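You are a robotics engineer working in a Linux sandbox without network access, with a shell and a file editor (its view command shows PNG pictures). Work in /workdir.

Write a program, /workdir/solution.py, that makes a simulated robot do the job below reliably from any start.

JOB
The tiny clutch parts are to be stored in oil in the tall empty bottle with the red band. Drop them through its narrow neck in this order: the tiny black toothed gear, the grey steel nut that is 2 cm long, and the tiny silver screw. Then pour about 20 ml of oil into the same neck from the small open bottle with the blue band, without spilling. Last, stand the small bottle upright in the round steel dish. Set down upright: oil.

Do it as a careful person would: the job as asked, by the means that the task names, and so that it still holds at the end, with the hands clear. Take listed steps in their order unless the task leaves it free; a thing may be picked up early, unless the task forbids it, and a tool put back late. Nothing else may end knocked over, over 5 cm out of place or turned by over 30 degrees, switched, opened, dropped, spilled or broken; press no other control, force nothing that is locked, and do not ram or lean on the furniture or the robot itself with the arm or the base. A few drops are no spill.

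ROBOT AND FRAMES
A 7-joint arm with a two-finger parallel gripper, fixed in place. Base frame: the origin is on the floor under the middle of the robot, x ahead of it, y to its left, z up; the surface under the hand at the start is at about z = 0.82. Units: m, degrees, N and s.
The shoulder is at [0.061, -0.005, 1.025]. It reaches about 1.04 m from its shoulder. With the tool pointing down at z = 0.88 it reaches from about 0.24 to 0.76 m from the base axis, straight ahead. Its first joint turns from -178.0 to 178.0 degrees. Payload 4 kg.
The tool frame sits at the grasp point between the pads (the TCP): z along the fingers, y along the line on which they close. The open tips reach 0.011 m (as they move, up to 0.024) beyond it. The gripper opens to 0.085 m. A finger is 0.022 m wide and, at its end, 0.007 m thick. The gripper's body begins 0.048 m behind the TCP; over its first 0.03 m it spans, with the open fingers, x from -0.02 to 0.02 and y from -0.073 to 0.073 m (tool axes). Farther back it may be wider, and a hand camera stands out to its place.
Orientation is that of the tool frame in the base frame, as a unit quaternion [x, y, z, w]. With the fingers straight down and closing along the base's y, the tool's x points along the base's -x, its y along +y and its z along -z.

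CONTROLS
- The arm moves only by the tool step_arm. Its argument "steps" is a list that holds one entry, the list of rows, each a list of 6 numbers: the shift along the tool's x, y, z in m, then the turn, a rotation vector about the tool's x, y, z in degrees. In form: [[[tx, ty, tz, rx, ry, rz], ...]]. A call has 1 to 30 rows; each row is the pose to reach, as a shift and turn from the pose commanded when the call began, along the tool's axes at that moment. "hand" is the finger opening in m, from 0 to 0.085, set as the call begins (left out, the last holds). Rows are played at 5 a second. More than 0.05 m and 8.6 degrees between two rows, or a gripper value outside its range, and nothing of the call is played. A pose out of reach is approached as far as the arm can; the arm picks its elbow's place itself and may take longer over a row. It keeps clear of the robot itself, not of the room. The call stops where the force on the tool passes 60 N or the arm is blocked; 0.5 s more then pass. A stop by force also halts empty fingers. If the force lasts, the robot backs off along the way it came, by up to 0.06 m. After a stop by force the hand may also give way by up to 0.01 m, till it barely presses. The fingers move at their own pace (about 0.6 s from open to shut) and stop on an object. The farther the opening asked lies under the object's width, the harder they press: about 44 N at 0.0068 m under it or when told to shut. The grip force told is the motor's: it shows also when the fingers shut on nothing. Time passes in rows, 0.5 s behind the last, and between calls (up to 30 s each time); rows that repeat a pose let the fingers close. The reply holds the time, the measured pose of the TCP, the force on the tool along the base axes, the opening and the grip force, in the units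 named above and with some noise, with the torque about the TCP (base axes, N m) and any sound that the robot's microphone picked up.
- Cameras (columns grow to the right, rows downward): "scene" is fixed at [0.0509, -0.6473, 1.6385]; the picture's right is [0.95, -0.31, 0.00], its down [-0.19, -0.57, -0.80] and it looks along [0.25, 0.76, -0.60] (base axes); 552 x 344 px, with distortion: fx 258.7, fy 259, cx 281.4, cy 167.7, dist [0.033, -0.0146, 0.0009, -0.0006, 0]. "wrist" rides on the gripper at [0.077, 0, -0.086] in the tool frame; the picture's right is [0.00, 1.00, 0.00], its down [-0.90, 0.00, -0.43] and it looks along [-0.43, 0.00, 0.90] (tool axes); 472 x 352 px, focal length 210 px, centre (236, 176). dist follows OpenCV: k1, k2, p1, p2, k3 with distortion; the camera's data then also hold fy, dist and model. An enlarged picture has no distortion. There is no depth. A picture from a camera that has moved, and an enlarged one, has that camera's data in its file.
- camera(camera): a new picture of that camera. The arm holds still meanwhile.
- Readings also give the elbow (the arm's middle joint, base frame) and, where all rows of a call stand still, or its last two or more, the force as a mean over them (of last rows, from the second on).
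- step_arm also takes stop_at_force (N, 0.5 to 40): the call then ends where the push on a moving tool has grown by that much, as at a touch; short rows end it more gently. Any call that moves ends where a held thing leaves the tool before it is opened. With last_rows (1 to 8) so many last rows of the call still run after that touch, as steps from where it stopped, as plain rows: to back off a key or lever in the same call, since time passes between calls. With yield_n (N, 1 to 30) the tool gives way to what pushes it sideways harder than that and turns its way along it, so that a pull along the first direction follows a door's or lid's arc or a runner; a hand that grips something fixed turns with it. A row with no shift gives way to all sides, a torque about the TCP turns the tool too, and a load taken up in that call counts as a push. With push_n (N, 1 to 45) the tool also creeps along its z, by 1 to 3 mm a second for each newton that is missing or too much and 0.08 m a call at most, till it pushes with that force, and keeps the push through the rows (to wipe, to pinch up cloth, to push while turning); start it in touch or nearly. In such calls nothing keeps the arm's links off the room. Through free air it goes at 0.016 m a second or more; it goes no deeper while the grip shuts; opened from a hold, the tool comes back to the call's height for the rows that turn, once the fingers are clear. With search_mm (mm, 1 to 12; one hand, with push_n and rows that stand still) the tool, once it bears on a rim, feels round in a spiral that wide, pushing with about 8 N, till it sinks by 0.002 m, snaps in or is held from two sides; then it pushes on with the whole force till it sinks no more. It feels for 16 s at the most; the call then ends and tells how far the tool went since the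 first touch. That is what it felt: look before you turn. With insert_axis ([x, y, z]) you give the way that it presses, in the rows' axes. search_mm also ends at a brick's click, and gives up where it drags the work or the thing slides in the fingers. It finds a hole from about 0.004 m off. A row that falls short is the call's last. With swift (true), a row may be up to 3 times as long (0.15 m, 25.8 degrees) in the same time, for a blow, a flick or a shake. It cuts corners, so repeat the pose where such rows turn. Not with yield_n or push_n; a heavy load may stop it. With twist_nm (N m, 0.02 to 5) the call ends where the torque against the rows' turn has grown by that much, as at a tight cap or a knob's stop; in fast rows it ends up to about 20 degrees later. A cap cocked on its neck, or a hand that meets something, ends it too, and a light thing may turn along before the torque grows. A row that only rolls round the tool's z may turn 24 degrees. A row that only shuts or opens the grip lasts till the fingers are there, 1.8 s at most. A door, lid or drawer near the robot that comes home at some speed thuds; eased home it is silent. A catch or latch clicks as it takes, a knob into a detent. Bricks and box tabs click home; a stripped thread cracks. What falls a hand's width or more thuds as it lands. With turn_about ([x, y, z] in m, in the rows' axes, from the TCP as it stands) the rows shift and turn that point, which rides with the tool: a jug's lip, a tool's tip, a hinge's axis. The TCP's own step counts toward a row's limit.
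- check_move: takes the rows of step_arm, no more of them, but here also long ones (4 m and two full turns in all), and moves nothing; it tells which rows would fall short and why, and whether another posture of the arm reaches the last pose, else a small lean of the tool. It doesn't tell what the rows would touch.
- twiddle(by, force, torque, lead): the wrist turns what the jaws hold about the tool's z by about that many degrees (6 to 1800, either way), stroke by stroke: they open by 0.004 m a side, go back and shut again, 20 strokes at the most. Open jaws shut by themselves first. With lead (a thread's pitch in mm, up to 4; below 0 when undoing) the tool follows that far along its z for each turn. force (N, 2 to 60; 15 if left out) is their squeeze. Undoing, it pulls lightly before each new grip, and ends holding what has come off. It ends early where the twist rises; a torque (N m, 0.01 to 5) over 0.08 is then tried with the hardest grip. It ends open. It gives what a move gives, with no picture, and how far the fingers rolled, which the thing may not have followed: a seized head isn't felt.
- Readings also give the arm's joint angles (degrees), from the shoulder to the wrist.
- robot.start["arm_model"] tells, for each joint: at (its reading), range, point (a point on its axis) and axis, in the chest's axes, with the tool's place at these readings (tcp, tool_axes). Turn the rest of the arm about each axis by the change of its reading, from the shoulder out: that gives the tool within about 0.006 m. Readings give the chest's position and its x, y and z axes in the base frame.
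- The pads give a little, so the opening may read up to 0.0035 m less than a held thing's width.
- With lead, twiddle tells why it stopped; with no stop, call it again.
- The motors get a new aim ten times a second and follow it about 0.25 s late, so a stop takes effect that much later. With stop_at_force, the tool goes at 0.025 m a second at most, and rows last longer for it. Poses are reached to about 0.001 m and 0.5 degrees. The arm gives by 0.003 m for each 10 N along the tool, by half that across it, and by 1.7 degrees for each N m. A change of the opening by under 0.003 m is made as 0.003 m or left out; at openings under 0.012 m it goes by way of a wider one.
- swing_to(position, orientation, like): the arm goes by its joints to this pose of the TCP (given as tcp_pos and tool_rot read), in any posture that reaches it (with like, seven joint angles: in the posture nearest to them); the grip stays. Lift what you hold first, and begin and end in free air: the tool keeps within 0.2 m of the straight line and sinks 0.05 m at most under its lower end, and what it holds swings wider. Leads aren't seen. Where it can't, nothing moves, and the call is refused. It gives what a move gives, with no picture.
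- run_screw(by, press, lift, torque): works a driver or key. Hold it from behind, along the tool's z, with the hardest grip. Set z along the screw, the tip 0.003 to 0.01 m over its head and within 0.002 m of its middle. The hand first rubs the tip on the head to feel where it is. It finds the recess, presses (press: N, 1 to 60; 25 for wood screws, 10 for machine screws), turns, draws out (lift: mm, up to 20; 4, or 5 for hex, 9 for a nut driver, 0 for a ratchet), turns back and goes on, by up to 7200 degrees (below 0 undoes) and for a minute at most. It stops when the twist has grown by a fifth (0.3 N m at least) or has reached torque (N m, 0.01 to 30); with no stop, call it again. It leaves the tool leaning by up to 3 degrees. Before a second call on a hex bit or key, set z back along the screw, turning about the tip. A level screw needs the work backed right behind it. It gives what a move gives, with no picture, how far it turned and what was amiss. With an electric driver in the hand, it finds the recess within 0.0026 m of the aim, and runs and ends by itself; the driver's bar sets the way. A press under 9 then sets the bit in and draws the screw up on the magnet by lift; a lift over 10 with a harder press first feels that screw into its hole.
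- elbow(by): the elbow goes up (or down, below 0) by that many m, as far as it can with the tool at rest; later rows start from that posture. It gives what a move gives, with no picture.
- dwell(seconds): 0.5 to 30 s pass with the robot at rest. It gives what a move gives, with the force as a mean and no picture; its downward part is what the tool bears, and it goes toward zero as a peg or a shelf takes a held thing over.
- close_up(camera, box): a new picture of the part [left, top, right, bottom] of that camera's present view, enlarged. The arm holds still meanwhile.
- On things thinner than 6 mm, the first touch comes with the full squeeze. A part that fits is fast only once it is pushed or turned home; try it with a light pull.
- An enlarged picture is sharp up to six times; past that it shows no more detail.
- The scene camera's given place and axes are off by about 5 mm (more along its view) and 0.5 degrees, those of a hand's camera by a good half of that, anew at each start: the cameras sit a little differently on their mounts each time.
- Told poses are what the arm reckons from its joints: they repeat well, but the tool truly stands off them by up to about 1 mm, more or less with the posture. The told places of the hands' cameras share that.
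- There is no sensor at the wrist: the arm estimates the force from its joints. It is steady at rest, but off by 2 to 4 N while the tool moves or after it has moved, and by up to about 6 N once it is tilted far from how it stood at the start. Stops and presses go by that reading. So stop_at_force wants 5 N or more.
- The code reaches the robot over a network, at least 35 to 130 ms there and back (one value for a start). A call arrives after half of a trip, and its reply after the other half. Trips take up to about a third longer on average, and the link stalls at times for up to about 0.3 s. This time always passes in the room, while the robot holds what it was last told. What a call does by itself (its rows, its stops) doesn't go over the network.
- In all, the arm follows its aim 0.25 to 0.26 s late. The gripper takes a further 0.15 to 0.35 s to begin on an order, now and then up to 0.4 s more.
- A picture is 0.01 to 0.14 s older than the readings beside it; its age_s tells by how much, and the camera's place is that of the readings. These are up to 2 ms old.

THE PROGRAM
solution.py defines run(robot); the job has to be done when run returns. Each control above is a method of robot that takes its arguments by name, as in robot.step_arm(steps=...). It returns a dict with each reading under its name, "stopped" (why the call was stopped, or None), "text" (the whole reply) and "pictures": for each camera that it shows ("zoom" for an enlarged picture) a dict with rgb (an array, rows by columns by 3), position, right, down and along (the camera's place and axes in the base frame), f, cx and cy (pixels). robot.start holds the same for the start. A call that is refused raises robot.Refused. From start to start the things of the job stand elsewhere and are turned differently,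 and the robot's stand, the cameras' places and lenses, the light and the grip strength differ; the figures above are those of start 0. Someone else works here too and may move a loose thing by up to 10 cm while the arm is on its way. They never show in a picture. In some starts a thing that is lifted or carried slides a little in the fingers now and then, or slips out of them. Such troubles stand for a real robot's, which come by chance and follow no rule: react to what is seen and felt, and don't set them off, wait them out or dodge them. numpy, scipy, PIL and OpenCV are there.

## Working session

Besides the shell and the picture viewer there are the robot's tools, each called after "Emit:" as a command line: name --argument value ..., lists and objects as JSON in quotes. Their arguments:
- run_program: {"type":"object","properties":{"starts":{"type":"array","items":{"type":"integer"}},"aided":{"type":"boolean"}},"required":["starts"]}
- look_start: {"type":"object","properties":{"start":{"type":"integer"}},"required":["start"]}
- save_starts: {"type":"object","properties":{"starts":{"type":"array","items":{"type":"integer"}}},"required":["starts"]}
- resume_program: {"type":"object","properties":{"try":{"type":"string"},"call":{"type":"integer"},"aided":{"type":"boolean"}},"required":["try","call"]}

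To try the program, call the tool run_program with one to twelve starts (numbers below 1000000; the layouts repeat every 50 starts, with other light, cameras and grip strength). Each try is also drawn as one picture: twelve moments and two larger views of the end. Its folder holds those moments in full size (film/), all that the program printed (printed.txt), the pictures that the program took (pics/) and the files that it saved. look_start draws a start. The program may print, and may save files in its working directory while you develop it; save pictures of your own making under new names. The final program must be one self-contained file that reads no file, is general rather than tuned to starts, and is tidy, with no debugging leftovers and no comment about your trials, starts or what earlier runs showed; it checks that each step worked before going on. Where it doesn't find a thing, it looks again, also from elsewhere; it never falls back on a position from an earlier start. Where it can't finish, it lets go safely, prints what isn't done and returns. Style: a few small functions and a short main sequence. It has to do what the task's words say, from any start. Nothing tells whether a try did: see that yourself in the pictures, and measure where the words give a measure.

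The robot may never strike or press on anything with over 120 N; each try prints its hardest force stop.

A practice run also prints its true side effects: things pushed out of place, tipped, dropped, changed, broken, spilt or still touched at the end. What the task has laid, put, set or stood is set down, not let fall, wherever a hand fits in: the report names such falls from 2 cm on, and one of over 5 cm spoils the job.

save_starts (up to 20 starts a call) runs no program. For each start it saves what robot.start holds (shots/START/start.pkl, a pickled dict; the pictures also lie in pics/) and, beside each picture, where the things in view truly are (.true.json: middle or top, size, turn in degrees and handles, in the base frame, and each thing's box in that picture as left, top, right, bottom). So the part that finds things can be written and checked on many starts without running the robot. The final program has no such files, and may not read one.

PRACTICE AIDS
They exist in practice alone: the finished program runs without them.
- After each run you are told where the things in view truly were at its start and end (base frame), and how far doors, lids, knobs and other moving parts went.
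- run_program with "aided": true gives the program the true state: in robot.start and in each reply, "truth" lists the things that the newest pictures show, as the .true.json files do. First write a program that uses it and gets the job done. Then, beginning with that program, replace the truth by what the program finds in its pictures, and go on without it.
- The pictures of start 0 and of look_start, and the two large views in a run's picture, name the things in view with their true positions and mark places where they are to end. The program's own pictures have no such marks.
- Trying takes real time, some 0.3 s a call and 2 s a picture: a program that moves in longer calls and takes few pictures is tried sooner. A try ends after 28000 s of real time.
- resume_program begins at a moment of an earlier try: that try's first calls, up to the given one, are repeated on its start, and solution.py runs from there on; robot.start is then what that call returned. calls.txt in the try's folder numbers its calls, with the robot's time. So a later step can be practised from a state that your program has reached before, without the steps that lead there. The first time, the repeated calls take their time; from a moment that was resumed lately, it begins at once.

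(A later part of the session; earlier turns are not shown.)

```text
truly, parts that move: front left suspension arm turns from 0 (shut) to 4 (open) degrees: -0 at the start, -0 to -0 on the way, -0 at the end; front left tie rod turns from -20 (shut) to 20 (open) degrees: 0 at the start, 0 to 0 on the way, 0 at the end; front belt pulley turns from 0 (shut) to 360 (open) degrees: 1.4 at the start, 1.4 to 1.4 on the way, 1.4 at the end; tank lid turns from 0 (shut) to 85 (open) degrees: -0 at the start, -0 to -0 on the way, -0 at the end; front right suspension arm turns from 0 (shut) to 4 (open) degrees: -0 at the start, -0 to -0 on the way, -0 at the end; rear left suspension arm turns from 0 (shut) to 4 (open) degrees: -0 at the start, -0 to -0 on the way, -0 at the end; rear belt pulley turns from 0 (shut) to 360 (open) degrees: 1.9 at the start, 1.9 to 1.9 on the way, 1.9 at the end; front left steering knuckle turns from -18 (shut) to 18 (open) degrees: -0 at the start, -0 to -0 on the way, -0 at the end
17, 0.15, 0.833] -90.0 -90.0 97.3
MOVED low clutch screw exhaust coupler [0.717, 0.15, 0.833] [0.731, 0.133, 0.833] -90.0 -90.0 97.3
MOVED low clutch screw clutch shoe [0.717, 0.046, 0.822] [0.719, 0.073, 0.822] -51.0 -54.0 97.3
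MOVED low clutch screw clutch shoe [0.719, 0.073, 0.822] [0.717, 0.046, 0.822] -54.0 -51.0 97.3
grip clutch screw 0.0048 32.1 [0.6303, 0.1154, 0.8442]
MOVED held clutch screw exhaust coupler [0.731, 0.133, 0.833] [0.705, 0.165, 0.833] -90.0 -90.0 104.7
MOVED held clutch screw exhaust coupler [0.705, 0.165, 0.833] [0.717, 0.15, 0.833] -90.0 -90.0 104.7
MOVED held clutch screw exhaust coupler [0.717, 0.15, 0.833] [0.731, 0.133, 0.833] -90.0 -90.0 104.7
MOVED held clutch screw clutch shoe [0.717, 0.046, 0.822] [0.719, 0.073, 0.822] -51.0 -54.0 104.7
MOVED held clutch screw clutch shoe [0.719, 0.073, 0.822] [0.717, 0.046, 0.822] -54.0 -51.0 104.7
0.0048 None
0.0048
MOVED over clutch screw exhaust coupler [0.731, 0.133, 0.833] [0.705, 0.165, 0.833] -90.0 -90.0 109.7
MOVED over clutch screw exhaust coupler [0.705, 0.165, 0.833] [0.717, 0.15, 0.833] -90.0 -90.0 109.7
MOVED over clutch screw exhaust coupler [0.717, 0.15, 0.833] [0.731, 0.133, 0.833] -90.0 -90.0 109.7
MOVED over clutch screw clutch shoe [0.717, 0.046, 0.822] [0.719, 0.073, 0.822] -51.0 -54.0 109.7
MOVED over clutch screw clutch shoe [0.719, 0.073, 0.822] [0.717, 0.046, 0.822] -54.0 -51.0 109.7
0.0048 [0. 0. 0.]
[0.472, 0.176, 1.044] 90 [0.4722, 0.1767, 1.0661]
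MOVED drop clutch screw exhaust coupler [0.731, 0.133, 0.833] [0.705, 0.165, 0.833] -90.0 -90.0 111.6
MOVED drop clutch screw exhaust coupler [0.705, 0.165, 0.833] [0.717, 0.15, 0.833] -90.0 -90.0 111.6
MOVED drop clutch screw exhaust coupler [0.717, 0.15, 0.833] [0.731, 0.133, 0.833] -90.0 -90.0 111.6
MOVED drop clutch screw clutch shoe [0.717, 0.046, 0.822] [0.719, 0.073, 0.822] -51.0 -54.0 111.6
MOVED drop clutch screw clutch shoe [0.719, 0.073, 0.822] [0.717, 0.046, 0.822] -54.0 -51.0 111.6
drop thud
MOVED into clutch screw exhaust coupler [0.731, 0.133, 0.833] [0.705, 0.165, 0.833] -90.0 -90.0 115.1
MOVED into clutch screw exhaust coupler [0.705, 0.165, 0.833] [0.717, 0.15, 0.833] -90.0 -90.0 115.1
MOVED into clutch screw exhaust coupler [0.717, 0.15, 0.833] [0.731, 0.133, 0.833] -90.0 -90.0 115.1
MOVED into clutch screw clutch shoe [0.717, 0.046, 0.822] [0.719, 0.073, 0.822] -51.0 -54.0 115.1
MOVED into clutch screw clutch shoe [0.719, 0.073, 0.822] [0.717, 0.046, 0.822] -54.0 -51.0 115.1
in [0.021 0.007 0.   ]

start 5: the program ran to its end; ended at 118 s after 96 calls; force stops 0; side effects: none; picture: runs/012_start5/film.png
truly, at the start (base frame, m): fuel bottle middle [0.385, -0.138, 0.904], turned -173.0 degrees; shock oil bottle middle [0.439, 0.208, 0.864], turned -44.0 degrees; steel parts dish middle [0.56, -0.159, 0.832], turned -2.0 degrees
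truly, at the end (base frame, m): fuel bottle middle [0.385, -0.138, 0.904], turned -173.0 degrees; clutch nut middle [0.383, -0.137, 0.843], turned -175.0 degrees; clutch screw middle [0.402, -0.127, 0.826], turned 136.0 degrees; shock oil bottle middle [0.439, 0.208, 0.864], turned -44.0 degrees; steel parts dish middle [0.56, -0.159, 0.832], turned -2.0 degrees
truly, parts that move: front left suspension arm turns from 0 (shut) to 4 (open) degrees: -0 at the start, -0 to -0 on the way, -0 at the end; front belt pulley turns from 0 (shut) to 360 (open) degrees: 1.4 at the start, 1.4 to 1.4 on the way, 1.4 at the end; front right suspension arm turns from 0 (shut) to 4 (open) degrees: -0 at the start, -0 to -0 on the way, -0 at the end; tank lid turns from 0 (shut) to 85 (open) degrees: -0 at the start, -0 to -0 on the way, -0 at the end; front right steering knuckle turns from -18 (shut) to 18 (open) degrees: -0 at the start, -0 to -0 on the way, -0 at the end; front left tie rod turns from -20 (shut) to 20 (open) degrees: 0 at the start, 0 to 0 on the way, 0 at the end; front right tie rod turns from -20 (shut) to 20 (open) degrees: 0 at the start, 0 to 0 on the way, 0 at the end; rear belt pulley turns from 0 (shut) to 360 (open) degrees: 1.9 at the start, 1.9 to 1.9 on the way, 1.9 at the end
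 0.822] [0.667, 0.046, 0.822] -54.0 -51.0 91.1
MOVED high clutch screw exhaust coupler [0.681, 0.133, 0.833] [0.655, 0.165, 0.833] -90.0 -90.0 92.3
MOVED high clutch screw exhaust coupler [0.655, 0.165, 0.833] [0.667, 0.15, 0.833] -90.0 -90.0 92.3
MOVED high clutch screw exhaust coupler [0.667, 0.15, 0.833] [0.681, 0.133, 0.833] -90.0 -90.0 92.3
MOVED high clutch screw clutch shoe [0.667, 0.046, 0.822] [0.669, 0.073, 0.822] -51.0 -54.0 92.3
MOVED high clutch screw clutch shoe [0.669, 0.073, 0.822] [0.667, 0.046, 0.822] -54.0 -51.0 92.3
MOVED low clutch screw exhaust coupler [0.681, 0.133, 0.833] [0.655, 0.165, 0.833] -90.0 -90.0 97.0
MOVED low clutch screw exhaust coupler [0.655, 0.165, 0.833] [0.667, 0.15, 0.833] -90.0 -90.0 97.0
MOVED low clutch screw exhaust coupler [0.667, 0.15, 0.833] [0.681, 0.133, 0.833] -90.0 -90.0 97.0
MOVED low clutch screw clutch shoe [0.667, 0.046, 0.822] [0.669, 0.073, 0.822] -51.0 -54.0 97.0
MOVED low clutch screw clutch shoe [0.669, 0.073, 0.822] [0.667, 0.046, 0.822] -54.0 -51.0 97.0
stopped stopped in row 8: the force on the tool changed by as much a [0.5802, 0.1161, 0.8444] 100.4
grip clutch screw 0.0051 39.4 [0.5804, 0.116, 0.8454]
MOVED held clutch screw exhaust coupler [0.681, 0.133, 0.833] [0.655, 0.165, 0.833] -90.0 -90.0 105.1
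MOVED held clutch screw exhaust coupler [0.655, 0.165, 0.833] [0.667, 0.15, 0.833] -90.0 -90.0 105.1
MOVED held clutch screw exhaust coupler [0.667, 0.15, 0.833] [0.681, 0.133, 0.833] -90.0 -90.0 105.1
MOVED held clutch screw clutch shoe [0.667, 0.046, 0.822] [0.669, 0.073, 0.822] -51.0 -54.0 105.1
MOVED held clutch screw clutch shoe [0.669, 0.073, 0.822] [0.667, 0.046, 0.822] -54.0 -51.0 105.1
0.0051 None
0.0051
MOVED over clutch screw clutch shoe [0.667, 0.046, 0.822] [0.669, 0.073, 0.822] -51.0 -54.0 111.3
0.0048 [0. 0. 0.]
[0.385, -0.138, 1.043] 27 [0.3846, -0.1384, 1.0643]
MOVED drop clutch screw clutch shoe [0.669, 0.073, 0.822] [0.667, 0.046, 0.822] -54.0 -51.0 113.1
MOVED drop clutch screw clutch shoe [0.667, 0.046, 0.822] [0.669, 0.073, 0.822] -51.0 -54.0 113.1
MOVED drop clutch screw exhaust coupler [0.681, 0.133, 0.833] [0.667, 0.15, 0.833] -90.0 -90.0 113.1
MOVED drop clutch screw exhaust coupler [0.667, 0.15, 0.833] [0.655, 0.165, 0.833] -90.0 -90.0 113.1
drop thud
MOVED into clutch screw clutch shoe [0.669, 0.073, 0.822] [0.667, 0.046, 0.822] -54.0 -51.0 116.5
MOVED into clutch screw clutch shoe [0.667, 0.046, 0.822] [0.669, 0.073, 0.822] -51.0 -54.0 116.5
in [0.017 0.011 0.   ]

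start 6: the program ran to its end; ended at 125 s after 110 calls; force stops 0; side effects: none; picture: runs/012_start6/film.png
truly, at the start (base frame, m): fuel bottle middle [0.447, 0.177, 0.904], turned 81.0 degrees; shock oil bottle middle [0.41, 0.099, 0.864], turned 120.0 degrees; steel parts dish middle [0.516, -0.362, 0.832], turned 13.0 degrees
truly, at the end (base frame, m): fuel bottle middle [0.447, 0.177, 0.904], turned 81.0 degrees; clutch nut middle [0.441, 0.196, 0.828], turned 47.0 degrees; shock oil bottle middle [0.41, 0.099, 0.864], turned 120.0 degrees; steel parts dish middle [0.516, -0.362, 0.832], turned 13.0 degrees; front foam wheel middle [0.566, 0.223, 0.85], turned -57.0 degrees; front left steering knuckle middle [0.574, 0.228, 0.85], turned to -0.0 degrees (shut -18.0, open 18.0); front left suspension arm middle [0.602, 0.239, 0.841], turned to -0.0 degrees (shut 0.0, open 4.0); front left tie rod middle [0.62, 0.218, 0.849], turned to 0.0 degrees (shut -20.0, open 20.0); front belt pulley middle [0.621, 0.187, 0.842], turned to 1.4 degrees (shut 0.0, open 360.0); front right suspension arm middle [0.675, 0.286, 0.841], turned to -0.0 degrees (shut 0.0, open 4.0); front foam wheel middle [0.701, 0.311, 0.85], turned -57.0 degrees; tank lid middle [0.701, 0.195, 0.877], turned to -0.0 degrees (shut 0.0, open 85.0); exhaust coupler middle [0.605, 0.165, 0.833], turned -90.0 degrees; battery box lid middle [0.668, 0.16, 0.86], turned -57.0 degrees; small cross wrench middle [0.725, 0.366, 0.862], turned -137.0 degrees; exhaust coupler middle [0.617, 0.15, 0.833], turned -90.0 degrees
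truly, parts that move: front left suspension arm turns from 0 (shut) to 4 (open) degrees: -0 at the start, -0 to -0 on the way, -0 at the end; front belt pulley turns from 0 (shut) to 360 (open) degrees: 1.4 at the start, 1.4 to 1.4 on the way, 1.4 at the end; front right suspension arm turns from 0 (shut) to 4 (open) degrees: -0 at the start, -0 to -0 on the way, -0 at the end; tank lid turns from 0 (shut) to 85 (open) degrees: -0 at the start, -0 to -0 on the way, -0 at the end; front right steering knuckle turns from -18 (shut) to 18 (open) degrees: -0 at the start, -0 to -0 on the way, -0 at the end; front left steering knuckle turns from -18 (shut) to 18 (open) degrees: -0 at the start, -0 to -0 on the way, -0 at the end; front left tie rod turns from -20 (shut) to 20 (open) degrees: 0 at the start, 0 to 0 on the way, 0 at the end; front right tie rod turns from -20 (shut) to 20 (open) degrees: 0 at the start, 0 to 0 on the way, 0 at the end
er [0.631, 0.133, 0.833] [0.605, 0.165, 0.833] -90.0 -90.0 112.3
MOVED lost exhaust coupler [0.605, 0.165, 0.833] [0.617, 0.15, 0.833] -90.0 -90.0 112.3
MOVED lost front foam wheel [0.566, 0.223, 0.85] [0.701, 0.311, 0.85] -57.0 -57.0 112.3
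MOVED lost exhaust coupler [0.617, 0.15, 0.833] [0.631, 0.133, 0.833] -90.0 -90.0 112.3
MOVED lost front foam wheel [0.701, 0.311, 0.85] [0.566, 0.223, 0.85] -57.0 -57.0 114.1
MOVED lost exhaust coupler [0.631, 0.133, 0.833] [0.605, 0.165, 0.833] -90.0 -90.0 114.1
MOVED lost exhaust coupler [0.605, 0.165, 0.833] [0.617, 0.15, 0.833] -90.0 -90.0 114.1
MOVED lost exhaust coupler [0.617, 0.15, 0.833] [0.631, 0.133, 0.833] -90.0 -90.0 114.1
MOVED lost clutch shoe [0.619, 0.074, 0.822] [0.617, 0.046, 0.822] -54.0 -51.0 114.1
MOVED lost exhaust coupler [0.631, 0.133, 0.833] [0.605, 0.165, 0.833] -90.0 -90.0 115.7
MOVED lost clutch shoe [0.617, 0.046, 0.822] [0.619, 0.074, 0.822] -51.0 -54.0 115.7
MOVED lost exhaust coupler [0.605, 0.165, 0.833] [0.617, 0.15, 0.833] -90.0 -90.0 115.7
MOVED lost exhaust coupler [0.617, 0.15, 0.833] [0.631, 0.133, 0.833] -90.0 -90.0 115.7
MOVED lost exhaust coupler [0.631, 0.133, 0.833] [0.605, 0.165, 0.833] -90.0 -90.0 118.1
MOVED lost exhaust coupler [0.605, 0.165, 0.833] [0.617, 0.15, 0.833] -90.0 -90.0 118.1
MOVED lost exhaust coupler [0.617, 0.15, 0.833] [0.631, 0.133, 0.833] -90.0 -90.0 118.1
MOVED lost front foam wheel [0.566, 0.223, 0.85] [0.701, 0.311, 0.85] -57.0 -57.0 118.1
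MOVED lost front foam wheel [0.701, 0.311, 0.85] [0.566, 0.223, 0.85] -57.0 -57.0 120.1
MOVED lost exhaust coupler [0.631, 0.133, 0.833] [0.605, 0.165, 0.833] -90.0 -90.0 120.1
MOVED lost exhaust coupler [0.605, 0.165, 0.833] [0.617, 0.15, 0.833] -90.0 -90.0 120.1
MOVED lost exhaust coupler [0.617, 0.15, 0.833] [0.631, 0.133, 0.833] -90.0 -90.0 120.1
MOVED lost clutch shoe [0.619, 0.074, 0.822] [0.617, 0.046, 0.822] -54.0 -51.0 121.7
MOVED lost clutch shoe [0.617, 0.046, 0.822] [0.619, 0.074, 0.822] -51.0 -54.0 121.7
MOVED lost exhaust coupler [0.631, 0.133, 0.833] [0.617, 0.15, 0.833] -90.0 -90.0 121.7
MOVED lost exhaust coupler [0.617, 0.15, 0.833] [0.605, 0.165, 0.833] -90.0 -90.0 121.7
MOVED lost front foam wheel [0.566, 0.223, 0.85] [0.701, 0.311, 0.85] -57.0 -57.0 123.9
MOVED lost exhaust coupler [0.605, 0.165, 0.833] [0.617, 0.15, 0.833] -90.0 -90.0 123.9
found at {'name': 'clutch screw', 'centre': [0.541, 0.119, 0.822], 'size': [0.008, 0.006, 0.005], 'yaw': -137.0, 'tilt': 12, 'foot_top_z': [0.819, 0.825]}

start 7: the program ran to its end; ended at 125 s after 96 calls; force stops 0; side effects: none; picture: runs/012_start7/film.png
truly, at the start (base frame, m): fuel bottle middle [0.379, -0.131, 0.904], turned 176.0 degrees; shock oil bottle middle [0.466, -0.111, 0.864], turned 80.0 degrees; steel parts dish middle [0.547, -0.218, 0.832], turned 107.0 degrees
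truly, at the end (base frame, m): pinion gear middle [0.369, -0.131, 0.828], turned -59.0 degrees; fuel bottle middle [0.38, -0.13, 0.904], turned 176.0 degrees; clutch nut middle [0.386, -0.132, 0.828], turned 44.0 degrees; clutch screw middle [0.379, -0.108, 0.826], turned -138.0 degrees; shock oil bottle middle [0.466, -0.111, 0.864], turned 80.0 degrees; steel parts dish middle [0.547, -0.218, 0.832], turned 107.0 degrees; clutch shoe middle [0.667, -0.004, 0.822], turned -51.0 degrees
truly, parts that move: front left suspension arm turns from 0 (shut) to 4 (open) degrees: -0 at the start, -0 to -0 on the way, -0 at the end; front belt pulley turns from 0 (shut) to 360 (open) degrees: 1.4 at the start, 1.4 to 1.4 on the way, 1.4 at the end; front right suspension arm turns from 0 (shut) to 4 (open) degrees: -0 at the start, -0 to -0 on the way, -0 at the end; front left steering knuckle turns from -18 (shut) to 18 (open) degrees: -0 at the start, -0 to -0 on the way, -0 at the end; front left tie rod turns from -20 (shut) to 20 (open) degrees: 0 at the start, 0 to 0 on the way, 0 at the end; rear belt pulley turns from 0 (shut) to 360 (open) degrees: 1.9 at the start, 1.9 to 1.9 on the way, 1.9 at the end; rear left suspension arm turns from 0 (shut) to 4 (open) degrees: -0 at the start, -0 to -0 on the way, -0 at the end; tank lid turns from 0 (shut) to 85 (open) degrees: -0 at the start, -0 to -0 on the way, -0 at the end
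.024, 0.822] -51.0 -54.0 97.8
MOVED high clutch screw clutch shoe [0.669, 0.024, 0.822] [0.667, -0.004, 0.822] -54.0 -51.0 97.8
MOVED low clutch screw exhaust coupler [0.681, 0.083, 0.833] [0.655, 0.115, 0.833] -90.0 -90.0 102.8
MOVED low clutch screw exhaust coupler [0.655, 0.115, 0.833] [0.667, 0.1, 0.833] -90.0 -90.0 102.8
MOVED low clutch screw exhaust coupler [0.667, 0.1, 0.833] [0.681, 0.083, 0.833] -90.0 -90.0 102.8
MOVED low clutch screw clutch shoe [0.667, -0.004, 0.822] [0.669, 0.024, 0.822] -51.0 -54.0 102.8
MOVED low clutch screw clutch shoe [0.669, 0.024, 0.822] [0.667, -0.004, 0.822] -54.0 -51.0 102.8
stopped stopped in row 8: the force on the tool changed by as much a [0.5805, 0.0668, 0.8442] 106.4
grip clutch screw 0.0049 19.3 [0.5807, 0.067, 0.8459]
MOVED held clutch screw exhaust coupler [0.681, 0.083, 0.833] [0.655, 0.115, 0.833] -90.0 -90.0 111.2
MOVED held clutch screw exhaust coupler [0.655, 0.115, 0.833] [0.667, 0.1, 0.833] -90.0 -90.0 111.2
MOVED held clutch screw exhaust coupler [0.667, 0.1, 0.833] [0.681, 0.083, 0.833] -90.0 -90.0 111.2
MOVED held clutch screw clutch shoe [0.667, -0.004, 0.822] [0.669, 0.024, 0.822] -51.0 -54.0 111.2
MOVED held clutch screw clutch shoe [0.669, 0.024, 0.822] [0.667, -0.004, 0.822] -54.0 -51.0 111.2
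0.0049 None
0.0049
MOVED over clutch screw clutch shoe [0.667, -0.004, 0.822] [0.669, 0.024, 0.822] -51.0 -54.0 117.6
MOVED over clutch screw exhaust coupler [0.681, 0.083, 0.833] [0.667, 0.1, 0.833] -90.0 -90.0 117.6
MOVED over clutch screw exhaust coupler [0.667, 0.1, 0.833] [0.655, 0.115, 0.833] -90.0 -90.0 117.6
MOVED over clutch screw exhaust coupler [0.655, 0.115, 0.833] [0.681, 0.083, 0.833] -90.0 -90.0 117.6
0.0049 [0. 0. 0.]
[0.379, -0.13, 1.041] 32 [0.3797, -0.1301, 1.0649]
MOVED drop clutch screw clutch shoe [0.669, 0.024, 0.822] [0.667, -0.004, 0.822] -54.0 -51.0 119.6
MOVED drop clutch screw clutch shoe [0.667, -0.004, 0.822] [0.669, 0.024, 0.822] -51.0 -54.0 119.6
MOVED drop clutch screw exhaust coupler [0.681, 0.083, 0.833] [0.667, 0.1, 0.833] -90.0 -90.0 119.6
MOVED drop clutch screw exhaust coupler [0.667, 0.1, 0.833] [0.655, 0.115, 0.833] -90.0 -90.0 119.6
MOVED drop clutch screw exhaust coupler [0.655, 0.115, 0.833] [0.681, 0.083, 0.833] -90.0 -90.0 119.6
drop thud
MOVED into clutch screw clutch shoe [0.669, 0.024, 0.822] [0.667, -0.004, 0.822] -54.0 -51.0 123.4
MOVED into clutch screw clutch shoe [0.667, -0.004, 0.822] [0.669, 0.024, 0.822] -51.0 -54.0 123.4
in [-0.001  0.022  0.   ]

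start 8: the program ran to its end; ended at 123 s after 110 calls; force stops 0; side effects: none; picture: runs/012_start8/film.png
truly, at the start (base frame, m): fuel bottle middle [0.492, 0.046, 0.904], turned -160.0 degrees; shock oil bottle middle [0.446, 0.306, 0.864], turned 90.0 degrees; steel parts dish middle [0.541, -0.399, 0.832], turned -62.0 degrees
truly, at the end (base frame, m): fuel bottle middle [0.485, 0.045, 0.904], turned -158.0 degrees; clutch screw middle [0.583, 0.066, 0.822], turned -91.0 degrees; shock oil bottle middle [0.446, 0.306, 0.864], turned 90.0 degrees; steel parts dish middle [0.541, -0.399, 0.832], turned -62.0 degrees; front foam wheel middle [0.616, 0.173, 0.85], turned -57.0 degrees; front left steering knuckle middle [0.624, 0.178, 0.85], turned to -0.0 degrees (shut -18.0, open 18.0); front left tie rod middle [0.67, 0.168, 0.849], turned to 0.0 degrees (shut -20.0, open 20.0); front left suspension arm middle [0.652, 0.189, 0.841], turned to -0.0 degrees (shut 0.0, open 4.0); front belt pulley middle [0.671, 0.137, 0.842], turned to 1.4 degrees (shut 0.0, open 360.0); exhaust coupler middle [0.655, 0.115, 0.833], turned -90.0 degrees; exhaust coupler middle [0.667, 0.1, 0.833], turned -90.0 degrees; battery box lid middle [0.717, 0.111, 0.86], turned -57.0 degrees; tank lid middle [0.751, 0.145, 0.877], turned to -0.0 degrees (shut 0.0, open 85.0); exhaust coupler middle [0.681, 0.083, 0.833], turned -90.0 degrees; front right tie rod middle [0.738, 0.213, 0.849], turned to 0.0 degrees (shut -20.0, open 20.0); front right suspension arm middle [0.725, 0.236, 0.841], turned to -0.0 degrees (shut 0.0, open 4.0)
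truly, parts that move: front left steering knuckle turns from -18 (shut) to 18 (open) degrees: -0 at the start, -0 to -0 on the way, -0 at the end; front left suspension arm turns from 0 (shut) to 4 (open) degrees: -0 at the start, -0 to -0 on the way, -0 at the end; front right suspension arm turns from 0 (shut) to 4 (open) degrees: -0 at the start, -0 to -0 on the way, -0 at the end; front right steering knuckle turns from -18 (shut) to 18 (open) degrees: -0 at the start, -0 to -0 on the way, -0 at the end; front left tie rod turns from -20 (shut) to 20 (open) degrees: 0 at the start, 0 to 0 on the way, 0 at the end; front belt pulley turns from 0 (shut) to 360 (open) degrees: 1.4 at the start, 1.4 to 1.4 on the way, 1.4 at the end; tank lid turns from 0 (shut) to 85 (open) degrees: -0 at the start, -0 to -0 on the way, -0 at the end; front right tie rod turns from -20 (shut) to 20 (open) degrees: 0 at the start, 0 to 0 on the way, 0 at the end
ost exhaust coupler [0.681, 0.083, 0.833] [0.667, 0.1, 0.833] -90.0 -90.0 108.2
MOVED lost exhaust coupler [0.667, 0.1, 0.833] [0.681, 0.083, 0.833] -90.0 -90.0 108.2
MOVED lost exhaust coupler [0.681, 0.083, 0.833] [0.655, 0.115, 0.833] -90.0 -90.0 108.2
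MOVED lost exhaust coupler [0.655, 0.115, 0.833] [0.667, 0.1, 0.833] -90.0 -90.0 110.4
MOVED lost exhaust coupler [0.667, 0.1, 0.833] [0.681, 0.083, 0.833] -90.0 -90.0 110.4
MOVED lost exhaust coupler [0.681, 0.083, 0.833] [0.655, 0.115, 0.833] -90.0 -90.0 112.2
MOVED lost exhaust coupler [0.655, 0.115, 0.833] [0.667, 0.1, 0.833] -90.0 -90.0 112.2
MOVED lost clutch shoe [0.669, 0.023, 0.822] [0.667, -0.004, 0.822] -54.0 -51.0 112.2
MOVED lost exhaust coupler [0.667, 0.1, 0.833] [0.681, 0.083, 0.833] -90.0 -90.0 112.2
MOVED lost clutch shoe [0.667, -0.004, 0.822] [0.669, 0.023, 0.822] -51.0 -54.0 113.8
MOVED lost exhaust coupler [0.681, 0.083, 0.833] [0.655, 0.115, 0.833] -90.0 -90.0 113.8
MOVED lost exhaust coupler [0.655, 0.115, 0.833] [0.667, 0.1, 0.833] -90.0 -90.0 113.8
MOVED lost exhaust coupler [0.667, 0.1, 0.833] [0.681, 0.083, 0.833] -90.0 -90.0 113.8
MOVED lost exhaust coupler [0.681, 0.083, 0.833] [0.655, 0.115, 0.833] -90.0 -90.0 116.1
MOVED lost exhaust coupler [0.655, 0.115, 0.833] [0.667, 0.1, 0.833] -90.0 -90.0 116.1
MOVED lost exhaust coupler [0.667, 0.1, 0.833] [0.681, 0.083, 0.833] -90.0 -90.0 116.1
MOVED lost clutch shoe [0.669, 0.023, 0.822] [0.667, -0.004, 0.822] -54.0 -51.0 116.1
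MOVED lost exhaust coupler [0.681, 0.083, 0.833] [0.655, 0.115, 0.833] -90.0 -90.0 118.1
MOVED lost exhaust coupler [0.655, 0.115, 0.833] [0.667, 0.1, 0.833] -90.0 -90.0 118.1
MOVED lost exhaust coupler [0.667, 0.1, 0.833] [0.681, 0.083, 0.833] -90.0 -90.0 118.1
MOVED lost clutch shoe [0.667, -0.004, 0.822] [0.669, 0.023, 0.822] -51.0 -54.0 118.1
MOVED lost clutch shoe [0.669, 0.023, 0.822] [0.667, -0.004, 0.822] -54.0 -51.0 118.1
MOVED lost clutch shoe [0.667, -0.004, 0.822] [0.669, 0.023, 0.822] -51.0 -54.0 119.7
MOVED lost exhaust coupler [0.681, 0.083, 0.833] [0.667, 0.1, 0.833] -90.0 -90.0 119.7
MOVED lost exhaust coupler [0.667, 0.1, 0.833] [0.655, 0.115, 0.833] -90.0 -90.0 122.0
MOVED lost exhaust coupler [0.655, 0.115, 0.833] [0.667, 0.1, 0.833] -90.0 -90.0 122.0
MOVED lost exhaust coupler [0.667, 0.1, 0.833] [0.681, 0.083, 0.833] -90.0 -90.0 122.0
found at {'name': 'clutch screw', 'centre': [0.583, 0.066, 0.822], 'size': [0.008, 0.006, 0.005], 'yaw': -91.0, 'tilt': 61, 'foot_top_z': [0.818, 0.827]}

start 9: the program ran to its end; ended at 121 s after 95 calls; force stops 0; side effects: none; picture: runs/012_start9/film.png
truly, at the start (base frame, m): fuel bottle middle [0.362, -0.001, 0.904], turned 35.0 degrees; shock oil bottle middle [0.49, 0.172, 0.864], turned -4.0 degrees; steel parts dish middle [0.548, -0.445, 0.832], turned -15.0 degrees; front foam wheel middle [0.616, 0.173, 0.85], turned -57.0 degrees
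truly, at the end (base frame, m): pinion gear middle [0.362, -0.001, 0.828], turned -106.0 degrees; fuel bottle middle [0.362, -0.002, 0.904], turned 34.0 degrees; clutch nut middle [0.372, -0.006, 0.828], turned -4.0 degrees; clutch screw middle [0.386, 0.008, 0.826], turned -34.0 degrees; shock oil bottle middle [0.49, 0.172, 0.864], turned -4.0 degrees; steel parts dish middle [0.548, -0.445, 0.832], turned -15.0 degrees; front foam wheel middle [0.616, 0.173, 0.85], turned -57.0 degrees
truly, parts that move: front left suspension arm turns from 0 (shut) to 4 (open) degrees: -0 at the start, -0 to -0 on the way, -0 at the end; front belt pulley turns from 0 (shut) to 360 (open) degrees: 1.4 at the start, 1.4 to 1.4 on the way, 1.4 at the end; front right suspension arm turns from 0 (shut) to 4 (open) degrees: -0 at the start, -0 to -0 on the way, -0 at the end; front left steering knuckle turns from -18 (shut) to 18 (open) degrees: -0 at the start, -0 to -0 on the way, -0 at the end; front left tie rod turns from -20 (shut) to 20 (open) degrees: 0 at the start, 0 to 0 on the way, 0 at the end; front right steering knuckle turns from -18 (shut) to 18 (open) degrees: -0 at the start, -0 to -0 on the way, -0 at the end; tank lid turns from 0 (shut) to 85 (open) degrees: -0 at the start, -0 to -0 on the way, -0 at the end; bench scale tare button slides from 0 (shut) to 2 (open) mm: -0 at the start, -0 to -0 on the way, -0 at the end
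5, 0.833] -90.0 -90.0 101.1
MOVED low clutch screw exhaust coupler [0.655, 0.115, 0.833] [0.667, 0.1, 0.833] -90.0 -90.0 101.1
MOVED low clutch screw exhaust coupler [0.667, 0.1, 0.833] [0.681, 0.083, 0.833] -90.0 -90.0 101.1
MOVED low clutch screw clutch shoe [0.667, -0.004, 0.822] [0.669, 0.024, 0.822] -51.0 -54.0 101.1
MOVED low clutch screw clutch shoe [0.669, 0.024, 0.822] [0.667, -0.004, 0.822] -54.0 -51.0 101.1
grip clutch screw 0.0046 17.7 [0.5816, 0.0653, 0.8444]
MOVED held clutch screw exhaust coupler [0.681, 0.083, 0.833] [0.655, 0.115, 0.833] -90.0 -90.0 108.2
MOVED held clutch screw exhaust coupler [0.655, 0.115, 0.833] [0.667, 0.1, 0.833] -90.0 -90.0 108.2
MOVED held clutch screw exhaust coupler [0.667, 0.1, 0.833] [0.681, 0.083, 0.833] -90.0 -90.0 108.2
MOVED held clutch screw clutch shoe [0.667, -0.004, 0.822] [0.669, 0.024, 0.822] -51.0 -54.0 108.2
MOVED held clutch screw clutch shoe [0.669, 0.024, 0.822] [0.667, -0.004, 0.822] -54.0 -51.0 108.2
0.0046 None
0.0046
MOVED over clutch screw exhaust coupler [0.681, 0.083, 0.833] [0.655, 0.115, 0.833] -90.0 -90.0 113.9
MOVED over clutch screw clutch shoe [0.667, -0.004, 0.822] [0.669, 0.024, 0.822] -51.0 -54.0 113.9
MOVED over clutch screw exhaust coupler [0.655, 0.115, 0.833] [0.667, 0.1, 0.833] -90.0 -90.0 113.9
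MOVED over clutch screw exhaust coupler [0.667, 0.1, 0.833] [0.681, 0.083, 0.833] -90.0 -90.0 113.9
0.0046 [0. 0. 0.]
[0.363, -0.002, 1.062] 88 [0.3618, -0.0025, 1.0644]
MOVED drop clutch screw clutch shoe [0.669, 0.024, 0.822] [0.667, -0.004, 0.822] -54.0 -51.0 115.8
MOVED drop clutch screw clutch shoe [0.667, -0.004, 0.822] [0.669, 0.024, 0.822] -51.0 -54.0 115.8
MOVED drop clutch screw exhaust coupler [0.681, 0.083, 0.833] [0.655, 0.115, 0.833] -90.0 -90.0 115.8
MOVED drop clutch screw exhaust coupler [0.655, 0.115, 0.833] [0.667, 0.1, 0.833] -90.0 -90.0 115.8
MOVED drop clutch screw exhaust coupler [0.667, 0.1, 0.833] [0.681, 0.083, 0.833] -90.0 -90.0 115.8
drop thud
MOVED into clutch screw clutch shoe [0.669, 0.024, 0.822] [0.667, -0.004, 0.822] -54.0 -51.0 119.5
MOVED into clutch screw exhaust coupler [0.681, 0.083, 0.833] [0.655, 0.115, 0.833] -90.0 -90.0 119.5
MOVED into clutch screw clutch shoe [0.667, -0.004, 0.822] [0.669, 0.024, 0.822] -51.0 -54.0 119.5
MOVED into clutch screw exhaust coupler [0.655, 0.115, 0.833] [0.667, 0.1, 0.833] -90.0 -90.0 119.5
MOVED into clutch screw exhaust coupler [0.667, 0.1, 0.833] [0.681, 0.083, 0.833] -90.0 -90.0 119.5
in [0.024 0.01  0.   ]

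start 13: the program ran to its end; ended at 123 s after 110 calls; force stops 0; side effects: none; picture: runs/012_start13/film.png
truly, at the start (base frame, m): fuel bottle middle [0.418, -0.019, 0.904], turned 91.0 degrees; shock oil bottle middle [0.521, 0.064, 0.864], turned 102.0 degrees; steel parts dish middle [0.591, -0.271, 0.832], turned -46.0 degrees
truly, at the end (base frame, m): fuel bottle middle [0.418, -0.019, 0.904], turned 91.0 degrees; clutch screw middle [0.634, 0.087, 0.822], turned -91.0 degrees; shock oil bottle middle [0.521, 0.064, 0.864], turned 102.0 degrees; steel parts dish middle [0.591, -0.271, 0.832], turned -46.0 degrees; front foam wheel middle [0.666, 0.173, 0.85], turned -57.0 degrees; exhaust coupler middle [0.705, 0.115, 0.833], turned -90.0 degrees; front left suspension arm middle [0.702, 0.189, 0.841], turned to -0.0 degrees (shut 0.0, open 4.0); exhaust coupler middle [0.717, 0.1, 0.833], turned -90.0 degrees; exhaust coupler middle [0.731, 0.083, 0.833], turned -90.0 degrees; battery box lid middle [0.767, 0.11, 0.86], turned -57.0 degrees; clutch shoe middle [0.719, 0.024, 0.822], turned -54.0 degrees; clutch shoe middle [0.717, -0.004, 0.822], turned -51.0 degrees; flywheel middle [0.745, 0.046, 0.826], turned -54.0 degrees; tank lid middle [0.801, 0.145, 0.877], turned to -0.0 degrees (shut 0.0, open 85.0); model car middle [0.791, 0.128, 0.88], turned -57.0 degrees; fuel tank middle [0.8, 0.133, 0.861], turned -57.0 degrees
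truly, parts that move: front left suspension arm turns from 0 (shut) to 4 (open) degrees: -0 at the start, -0 to -0 on the way, -0 at the end; rear belt pulley turns from 0 (shut) to 360 (open) degrees: 1.9 at the start, 1.9 to 1.9 on the way, 1.9 at the end; tank lid turns from 0 (shut) to 85 (open) degrees: -0 at the start, -0 to -0 on the way, -0 at the end; rear left suspension arm turns from 0 (shut) to 4 (open) degrees: -0 at the start, -0 to -0 on the way, -0 at the end; front left steering knuckle turns from -18 (shut) to 18 (open) degrees: -0 at the start, -0 to -0 on the way, -0 at the end; front belt pulley turns from 0 (shut) to 360 (open) degrees: 1.4 at the start, 1.4 to 1.4 on the way, 1.4 at the end; front left tie rod turns from -20 (shut) to 20 (open) degrees: 0 at the start, 0 to 0 on the way, 0 at the end
, 0.822] [0.719, 0.024, 0.822] -51.0 -54.0 102.8
MOVED over clutch screw exhaust coupler [0.731, 0.083, 0.833] [0.705, 0.115, 0.833] -90.0 -90.0 102.8
MOVED over clutch screw exhaust coupler [0.705, 0.115, 0.833] [0.717, 0.1, 0.833] -90.0 -90.0 102.8
MOVED over clutch screw exhaust coupler [0.717, 0.1, 0.833] [0.731, 0.083, 0.833] -90.0 -90.0 102.8
0.0 [0. 0. 0.]
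[0.631, 0.066, 0.855] 29 [0.4175, -0.0192, 1.0651]
LOST clutch screw
MOVED lost clutch shoe [0.719, 0.024, 0.822] [0.717, -0.004, 0.822] -54.0 -51.0 106.5
MOVED lost clutch shoe [0.717, -0.004, 0.822] [0.719, 0.024, 0.822] -51.0 -54.0 106.5
MOVED lost exhaust coupler [0.731, 0.083, 0.833] [0.705, 0.115, 0.833] -90.0 -90.0 106.5
MOVED lost exhaust coupler [0.705, 0.115, 0.833] [0.717, 0.1, 0.833] -90.0 -90.0 106.5
MOVED lost exhaust coupler [0.717, 0.1, 0.833] [0.731, 0.083, 0.833] -90.0 -90.0 106.5
MOVED lost clutch shoe [0.719, 0.024, 0.822] [0.717, -0.004, 0.822] -54.0 -51.0 108.1
MOVED lost clutch shoe [0.717, -0.004, 0.822] [0.719, 0.024, 0.822] -51.0 -54.0 108.1
MOVED lost exhaust coupler [0.731, 0.083, 0.833] [0.705, 0.115, 0.833] -90.0 -90.0 110.3
MOVED lost exhaust coupler [0.705, 0.115, 0.833] [0.717, 0.1, 0.833] -90.0 -90.0 110.3
MOVED lost exhaust coupler [0.717, 0.1, 0.833] [0.731, 0.083, 0.833] -90.0 -90.0 110.3
MOVED lost clutch shoe [0.719, 0.024, 0.822] [0.717, -0.004, 0.822] -54.0 -51.0 110.3
MOVED lost clutch shoe [0.717, -0.004, 0.822] [0.719, 0.024, 0.822] -51.0 -54.0 118.1
MOVED lost exhaust coupler [0.731, 0.083, 0.833] [0.705, 0.115, 0.833] -90.0 -90.0 118.1
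MOVED lost exhaust coupler [0.705, 0.115, 0.833] [0.717, 0.1, 0.833] -90.0 -90.0 118.1
MOVED lost exhaust coupler [0.717, 0.1, 0.833] [0.731, 0.083, 0.833] -90.0 -90.0 118.1
MOVED lost clutch shoe [0.719, 0.024, 0.822] [0.717, -0.004, 0.822] -54.0 -51.0 119.6
MOVED lost clutch shoe [0.717, -0.004, 0.822] [0.719, 0.024, 0.822] -51.0 -54.0 119.6
MOVED lost exhaust coupler [0.731, 0.083, 0.833] [0.717, 0.1, 0.833] -90.0 -90.0 119.6
MOVED lost exhaust coupler [0.717, 0.1, 0.833] [0.705, 0.115, 0.833] -90.0 -90.0 119.6
MOVED lost exhaust coupler [0.705, 0.115, 0.833] [0.717, 0.1, 0.833] -90.0 -90.0 121.8
MOVED lost exhaust coupler [0.717, 0.1, 0.833] [0.731, 0.083, 0.833] -90.0 -90.0 121.8
MOVED lost clutch shoe [0.719, 0.024, 0.822] [0.717, -0.004, 0.822] -54.0 -51.0 121.8
found at {'name': 'clutch screw', 'centre': [0.634, 0.087, 0.822], 'size': [0.008, 0.006, 0.005], 'yaw': -91.0, 'tilt': 12, 'foot_top_z': [0.819, 0.825]}

start 19: the program ran to its end; ended at 125 s after 96 calls; force stops 0; side effects: none; picture: runs/012_start19/film.png
truly, at the start (base frame, m): fuel bottle middle [0.325, -0.114, 0.904], turned -145.0 degrees; shock oil bottle middle [0.445, 0.24, 0.864], turned 162.0 degrees; steel parts dish middle [0.528, -0.27, 0.832], turned -21.0 degrees; front foam wheel middle [0.566, 0.223, 0.85], turned -57.0 degrees; front left suspension arm middle [0.602, 0.239, 0.841], turned to -0.0 degrees (shut 0.0, open 4.0); front belt pulley middle [0.621, 0.187, 0.842], turned to 1.4 degrees (shut 0.0, open 360.0); exhaust coupler middle [0.605, 0.165, 0.833], turned -90.0 degrees; exhaust coupler middle [0.617, 0.15, 0.833], turned -90.0 degrees; battery box lid middle [0.668, 0.16, 0.86], turned -57.0 degrees; exhaust coupler middle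 [0.631, 0.133, 0.833], turned -90.0 degrees; tank lid middle [0.701, 0.195, 0.877], turned to -0.0 degrees (shut 0.0, open 85.0); clutch shoe middle [0.619, 0.072, 0.822], turned -54.0 degrees; model car middle [0.691, 0.178, 0.88], turned -57.0 degrees; fuel tank middle [0.7, 0.183, 0.861], turned -57.0 degrees; clutch shoe middle [0.617, 0.046, 0.822], turned -51.0 degrees; flywheel middle [0.645, 0.096, 0.826], turned -54.0 degrees
truly, at the end (base frame, m): pinion gear middle [0.324, -0.115, 0.828], turned -124.0 degrees; fuel bottle middle [0.324, -0.115, 0.904], turned -145.0 degrees; clutch nut middle [0.337, -0.112, 0.828], turned -41.0 degrees; clutch screw middle [0.351, -0.112, 0.828], turned -148.0 degrees; shock oil bottle middle [0.445, 0.24, 0.864], turned 162.0 degrees; steel parts dish middle [0.528, -0.27, 0.832], turned -21.0 degrees
truly, parts that move: front left suspension arm turns from 0 (shut) to 4 (open) degrees: -0 at the start, -0 to -0 on the way, -0 at the end; front belt pulley turns from 0 (shut) to 360 (open) degrees: 1.4 at the start, 1.4 to 1.4 on the way, 1.4 at the end; tank lid turns from 0 (shut) to 85 (open) degrees: -0 at the start, -0 to -0 on the way, -0 at the end; front right suspension arm turns from 0 (shut) to 4 (open) degrees: -0 at the start, -0 to -0 on the way, -0 at the end; front right steering knuckle turns from -18 (shut) to 18 (open) degrees: -0 at the start, -0 to -0 on the way, -0 at the end; front left steering knuckle turns from -18 (shut) to 18 (open) degrees: -0 at the start, -0 to -0 on the way, -0 at the end; front left tie rod turns from -20 (shut) to 20 (open) degrees: 0 at the start, 0 to 0 on the way, 0 at the end; front right tie rod turns from -20 (shut) to 20 (open) degrees: 0 at the start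, 0 to 0 on the way, 0 at the end
2] [0.617, 0.046, 0.822] -54.0 -51.0 97.3
MOVED high clutch screw exhaust coupler [0.631, 0.133, 0.833] [0.605, 0.165, 0.833] -90.0 -90.0 98.9
MOVED high clutch screw exhaust coupler [0.605, 0.165, 0.833] [0.617, 0.15, 0.833] -90.0 -90.0 98.9
MOVED high clutch screw exhaust coupler [0.617, 0.15, 0.833] [0.631, 0.133, 0.833] -90.0 -90.0 98.9
MOVED high clutch screw clutch shoe [0.617, 0.046, 0.822] [0.619, 0.073, 0.822] -51.0 -54.0 98.9
MOVED high clutch screw clutch shoe [0.619, 0.073, 0.822] [0.617, 0.046, 0.822] -54.0 -51.0 98.9
MOVED low clutch screw exhaust coupler [0.631, 0.133, 0.833] [0.605, 0.165, 0.833] -90.0 -90.0 103.7
MOVED low clutch screw exhaust coupler [0.605, 0.165, 0.833] [0.617, 0.15, 0.833] -90.0 -90.0 103.7
MOVED low clutch screw exhaust coupler [0.617, 0.15, 0.833] [0.631, 0.133, 0.833] -90.0 -90.0 103.7
MOVED low clutch screw clutch shoe [0.617, 0.046, 0.822] [0.619, 0.073, 0.822] -51.0 -54.0 103.7
MOVED low clutch screw clutch shoe [0.619, 0.073, 0.822] [0.617, 0.046, 0.822] -54.0 -51.0 103.7
stopped stopped in row 8: the force on the tool changed by as much a [0.5289, 0.1174, 0.8441] 107.4
grip clutch screw 0.0048 33.0 [0.5291, 0.1176, 0.8454]
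MOVED held clutch screw exhaust coupler [0.631, 0.133, 0.833] [0.605, 0.165, 0.833] -90.0 -90.0 112.1
MOVED held clutch screw exhaust coupler [0.605, 0.165, 0.833] [0.617, 0.15, 0.833] -90.0 -90.0 112.1
MOVED held clutch screw exhaust coupler [0.617, 0.15, 0.833] [0.631, 0.133, 0.833] -90.0 -90.0 112.1
MOVED held clutch screw clutch shoe [0.617, 0.046, 0.822] [0.619, 0.073, 0.822] -51.0 -54.0 112.1
MOVED held clutch screw clutch shoe [0.619, 0.073, 0.822] [0.617, 0.046, 0.822] -54.0 -51.0 112.1
0.0048 None
0.0048
MOVED over clutch screw clutch shoe [0.617, 0.046, 0.822] [0.619, 0.073, 0.822] -51.0 -54.0 118.4
0.0048 [0. 0. 0.]
[0.322, -0.113, 1.043] 36 [0.3239, -0.1143, 1.065]
MOVED drop clutch screw clutch shoe [0.619, 0.073, 0.822] [0.617, 0.046, 0.822] -54.0 -51.0 120.4
MOVED drop clutch screw clutch shoe [0.617, 0.046, 0.822] [0.619, 0.073, 0.822] -51.0 -54.0 120.4
MOVED drop clutch screw exhaust coupler [0.631, 0.133, 0.833] [0.617, 0.15, 0.833] -90.0 -90.0 120.4
MOVED drop clutch screw exhaust coupler [0.617, 0.15, 0.833] [0.605, 0.165, 0.833] -90.0 -90.0 120.4
drop thud
MOVED into clutch screw clutch shoe [0.619, 0.073, 0.822] [0.617, 0.046, 0.822] -54.0 -51.0 124.0
MOVED into clutch screw clutch shoe [0.617, 0.046, 0.822] [0.619, 0.073, 0.822] -51.0 -54.0 124.0
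in [0.027 0.003 0.   ]
```

```bash
cd /workdir
for s in 0 1 3 5 6 7 8 9 13 19; do echo == $s; grep -v -E "coupler|shoe|wheel|^drop|^in|None$" runs/012_start$s/printed.txt | cut -c1-130 | sed 's/stopped stopped in//; s/the force on the tool changed by as much a/touch/' | grep -v -E "^0\.[0-9]+( \[0. 0. 0.\])?$|swing" | tr '\n' ';'; echo; done
```

```text
== 0
stopped SHORT [0.3559, -0.3006, 1.1766] 19.3;grip pinion gear 0.0088 43.6 [0.6486, 0.1374, 0.8488];[0.377, -0.053, 1.04] 2 [0.3708, -0.0518, 1.0642];grip clutch nut 0.0085 43.7 [0.6637, 0.1536, 0.8506];[0.376, -0.053, 1.044] 1 [0.3715, -0.0517, 1.0644];grip clutch screw 0.0054 41.4 [0.58, 0.167, 0.8439];[0.376, -0.053, 1.043] 12 [0.3761, -0.0527, 1.065];
== 1
grip pinion gear 0.0087 38.9 [0.6994, 0.0879, 0.8492];[0.442, 0.118, 1.041] 5 [0.4373, 0.1171, 1.0651];grip clutch nut 0.0084 38.7 [0.7153, 0.1036, 0.8515];[0.442, 0.118, 1.043] 1 [0.4382, 0.1176, 1.0647];grip clutch screw 0.0051 35.6 [0.6318, 0.1164, 0.8438];MOVED held clutch screw clutch screw [0.63, 0.116, 0.822] [0.63, 0.112, 0.867] -90.0 -90.0 108.1;[0.63, 0.112, 0.867] 14 [0.4432, 0.1193, 1.0644];MOVED into clutch screw pinion gear [0.451, 0.132, 0.828] [0.459, 0.137, 0.828] -26.0 -2.0 119.3;
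== 3
grip pinion gear 0.0084 35.2 [0.6987, 0.0874, 0.8488];[0.473, 0.177, 1.041] 0 [0.467, 0.1748, 1.0663];grip clutch nut 0.0044 31.0 [0.7144, 0.1025, 0.8547];[0.472, 0.176, 1.041] 1 [0.4677, 0.1747, 1.0659];grip clutch screw 0.0048 32.1 [0.6303, 0.1154, 0.8442];[0.472, 0.176, 1.044] 90 [0.4722, 0.1767, 1.0661];
== 5
grip pinion gear 0.0084 42.1 [0.6489, 0.0866, 0.8489];[0.384, -0.139, 1.04] 1 [0.3786, -0.136, 1.0647];grip clutch nut 0.0084 41.4 [0.6638, 0.1029, 0.8511];[0.384, -0.138, 1.044] 0 [0.3794, -0.1355, 1.0646]; row 8: touch [0.5802, 0.1161, 0.8444] 100.4;grip clutch screw 0.0051 39.4 [0.5804, 0.116, 0.8454];[0.385, -0.138, 1.043] 27 [0.3846, -0.1384, 1.0643];
== 6
grip pinion gear 0.0087 32.1 [0.5987, 0.0866, 0.8492];[0.447, 0.177, 1.041] 4 [0.4416, 0.1738, 1.0651];grip clutch nut 0.0084 32.2 [0.614, 0.104, 0.8503];[0.446, 0.177, 1.044] 1 [0.442, 0.1752, 1.0641]; row 8: touch [0.53, 0.1166, 0.8443] 95.6;grip clutch screw 0.0049 28.7 [0.53, 0.1165, 0.8459]; row 5: the held thing left the tool; the commande [0.5287, 0.1166, 0.9807] 101.6;[0.53, 0.116, 0.851] 12 [0.4469, 0.1769, 1.0652];LOST clutch screw;found at {'name': 'clutch screw', 'centre': [0.541, 0.119, 0.822], 'size': [0.008, 0.006, 0.005], 'yaw': -137.0, 'tilt': 12, 'foot;
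== 7
grip pinion gear 0.0088 23.0 [0.6492, 0.0381, 0.849];[0.377, -0.13, 1.039] 3 [0.3726, -0.1286, 1.0634];grip clutch nut 0.0085 22.5 [0.6648, 0.0536, 0.8514];[0.377, -0.13, 1.042] 0 [0.3739, -0.1292, 1.0639];MOVED into clutch nut pinion gear [0.371, -0.135, 0.828] [0.369, -0.131, 0.828] -58.0 -58.0 93.6; row 8: touch [0.5805, 0.0668, 0.8442] 106.4;grip clutch screw 0.0049 19.3 [0.5807, 0.067, 0.8459];[0.379, -0.13, 1.041] 32 [0.3797, -0.1301, 1.0649];
== 8
grip pinion gear 0.0084 27.0 [0.6495, 0.0355, 0.8495];[0.492, 0.045, 1.04] 1 [0.4863, 0.0441, 1.0653];grip clutch nut 0.0084 27.0 [0.6648, 0.0528, 0.8529];[0.492, 0.045, 1.044] 3 [0.488, 0.0442, 1.066]; row 8: touch [0.5809, 0.0643, 0.8446] 93.3; row 3: the held thing left the tool; the commande [0.582, 0.0652, 0.8489] 96.2;grip clutch screw 0.0 22.0 [0.582, 0.0652, 0.8489];MOVED held clutch screw fuel bottle [0.492, 0.046, 0.904] [0.485, 0.045, 0.904] -161.0 -158.0 97.7;MOVED over clutch screw pinion gear [0.492, 0.043, 0.828] [0.487, 0.043, 0.828] -95.0 -93.0 103.0;MOVED over clutch screw clutch nut [0.495, 0.034, 0.834] [0.491, 0.034, 0.834] -90.0 -87.0 103.0;[0.583, 0.066, 0.822] 61 [0.4853, 0.045, 1.0645];LOST clutch screw;found at {'name': 'clutch screw', 'centre': [0.583, 0.066, 0.822], 'size': [0.008, 0.006, 0.005], 'yaw': -91.0, 'tilt': 61, 'foot_;
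== 9
grip pinion gear 0.0088 20.8 [0.6485, 0.0368, 0.8491];[0.362, -0.001, 1.04] 1 [0.3553, -0.0013, 1.0644];grip clutch nut 0.0084 20.7 [0.664, 0.0539, 0.851];[0.361, -0.001, 1.043] 1 [0.3558, -0.0015, 1.0637];grip clutch screw 0.0046 17.7 [0.5816, 0.0653, 0.8444];[0.363, -0.002, 1.062] 88 [0.3618, -0.0025, 1.0644];
== 13
grip pinion gear 0.0088 25.6 [0.6992, 0.0376, 0.8487];[0.417, -0.019, 1.039] 1 [0.4117, -0.0192, 1.0637];grip clutch nut 0.0085 25.8 [0.7144, 0.0546, 0.85];[0.417, -0.019, 1.043] 0 [0.4135, -0.0188, 1.0634]; row 8: touch [0.6301, 0.0671, 0.8439] 93.5;grip clutch screw 0.0048 23.1 [0.6303, 0.067, 0.8453]; row 7: the held thing left the tool; the commande [0.5951, 0.0639, 1.0285] 99.6;[0.631, 0.066, 0.855] 29 [0.4175, -0.0192, 1.0651];LOST clutch screw;found at {'name': 'clutch screw', 'centre': [0.634, 0.087, 0.822], 'size': [0.008, 0.006, 0.005], 'yaw': -91.0, 'tilt': 12, 'foot_;
== 19
stopped SHORT [0.3561, -0.3008, 1.182] 20.1;grip pinion gear 0.0088 35.9 [0.5974, 0.0892, 0.8489];[0.325, -0.113, 1.041] 3 [0.3187, -0.1108, 1.0651];grip clutch nut 0.0084 35.9 [0.6135, 0.104, 0.8515];[0.325, -0.113, 1.044] 2 [0.3199, -0.1117, 1.065]; row 8: touch [0.5289, 0.1174, 0.8441] 107.4;grip clutch screw 0.0048 33.0 [0.5291, 0.1176, 0.8454];[0.322, -0.113, 1.043] 36 [0.3239, -0.1143, 1.065];
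```

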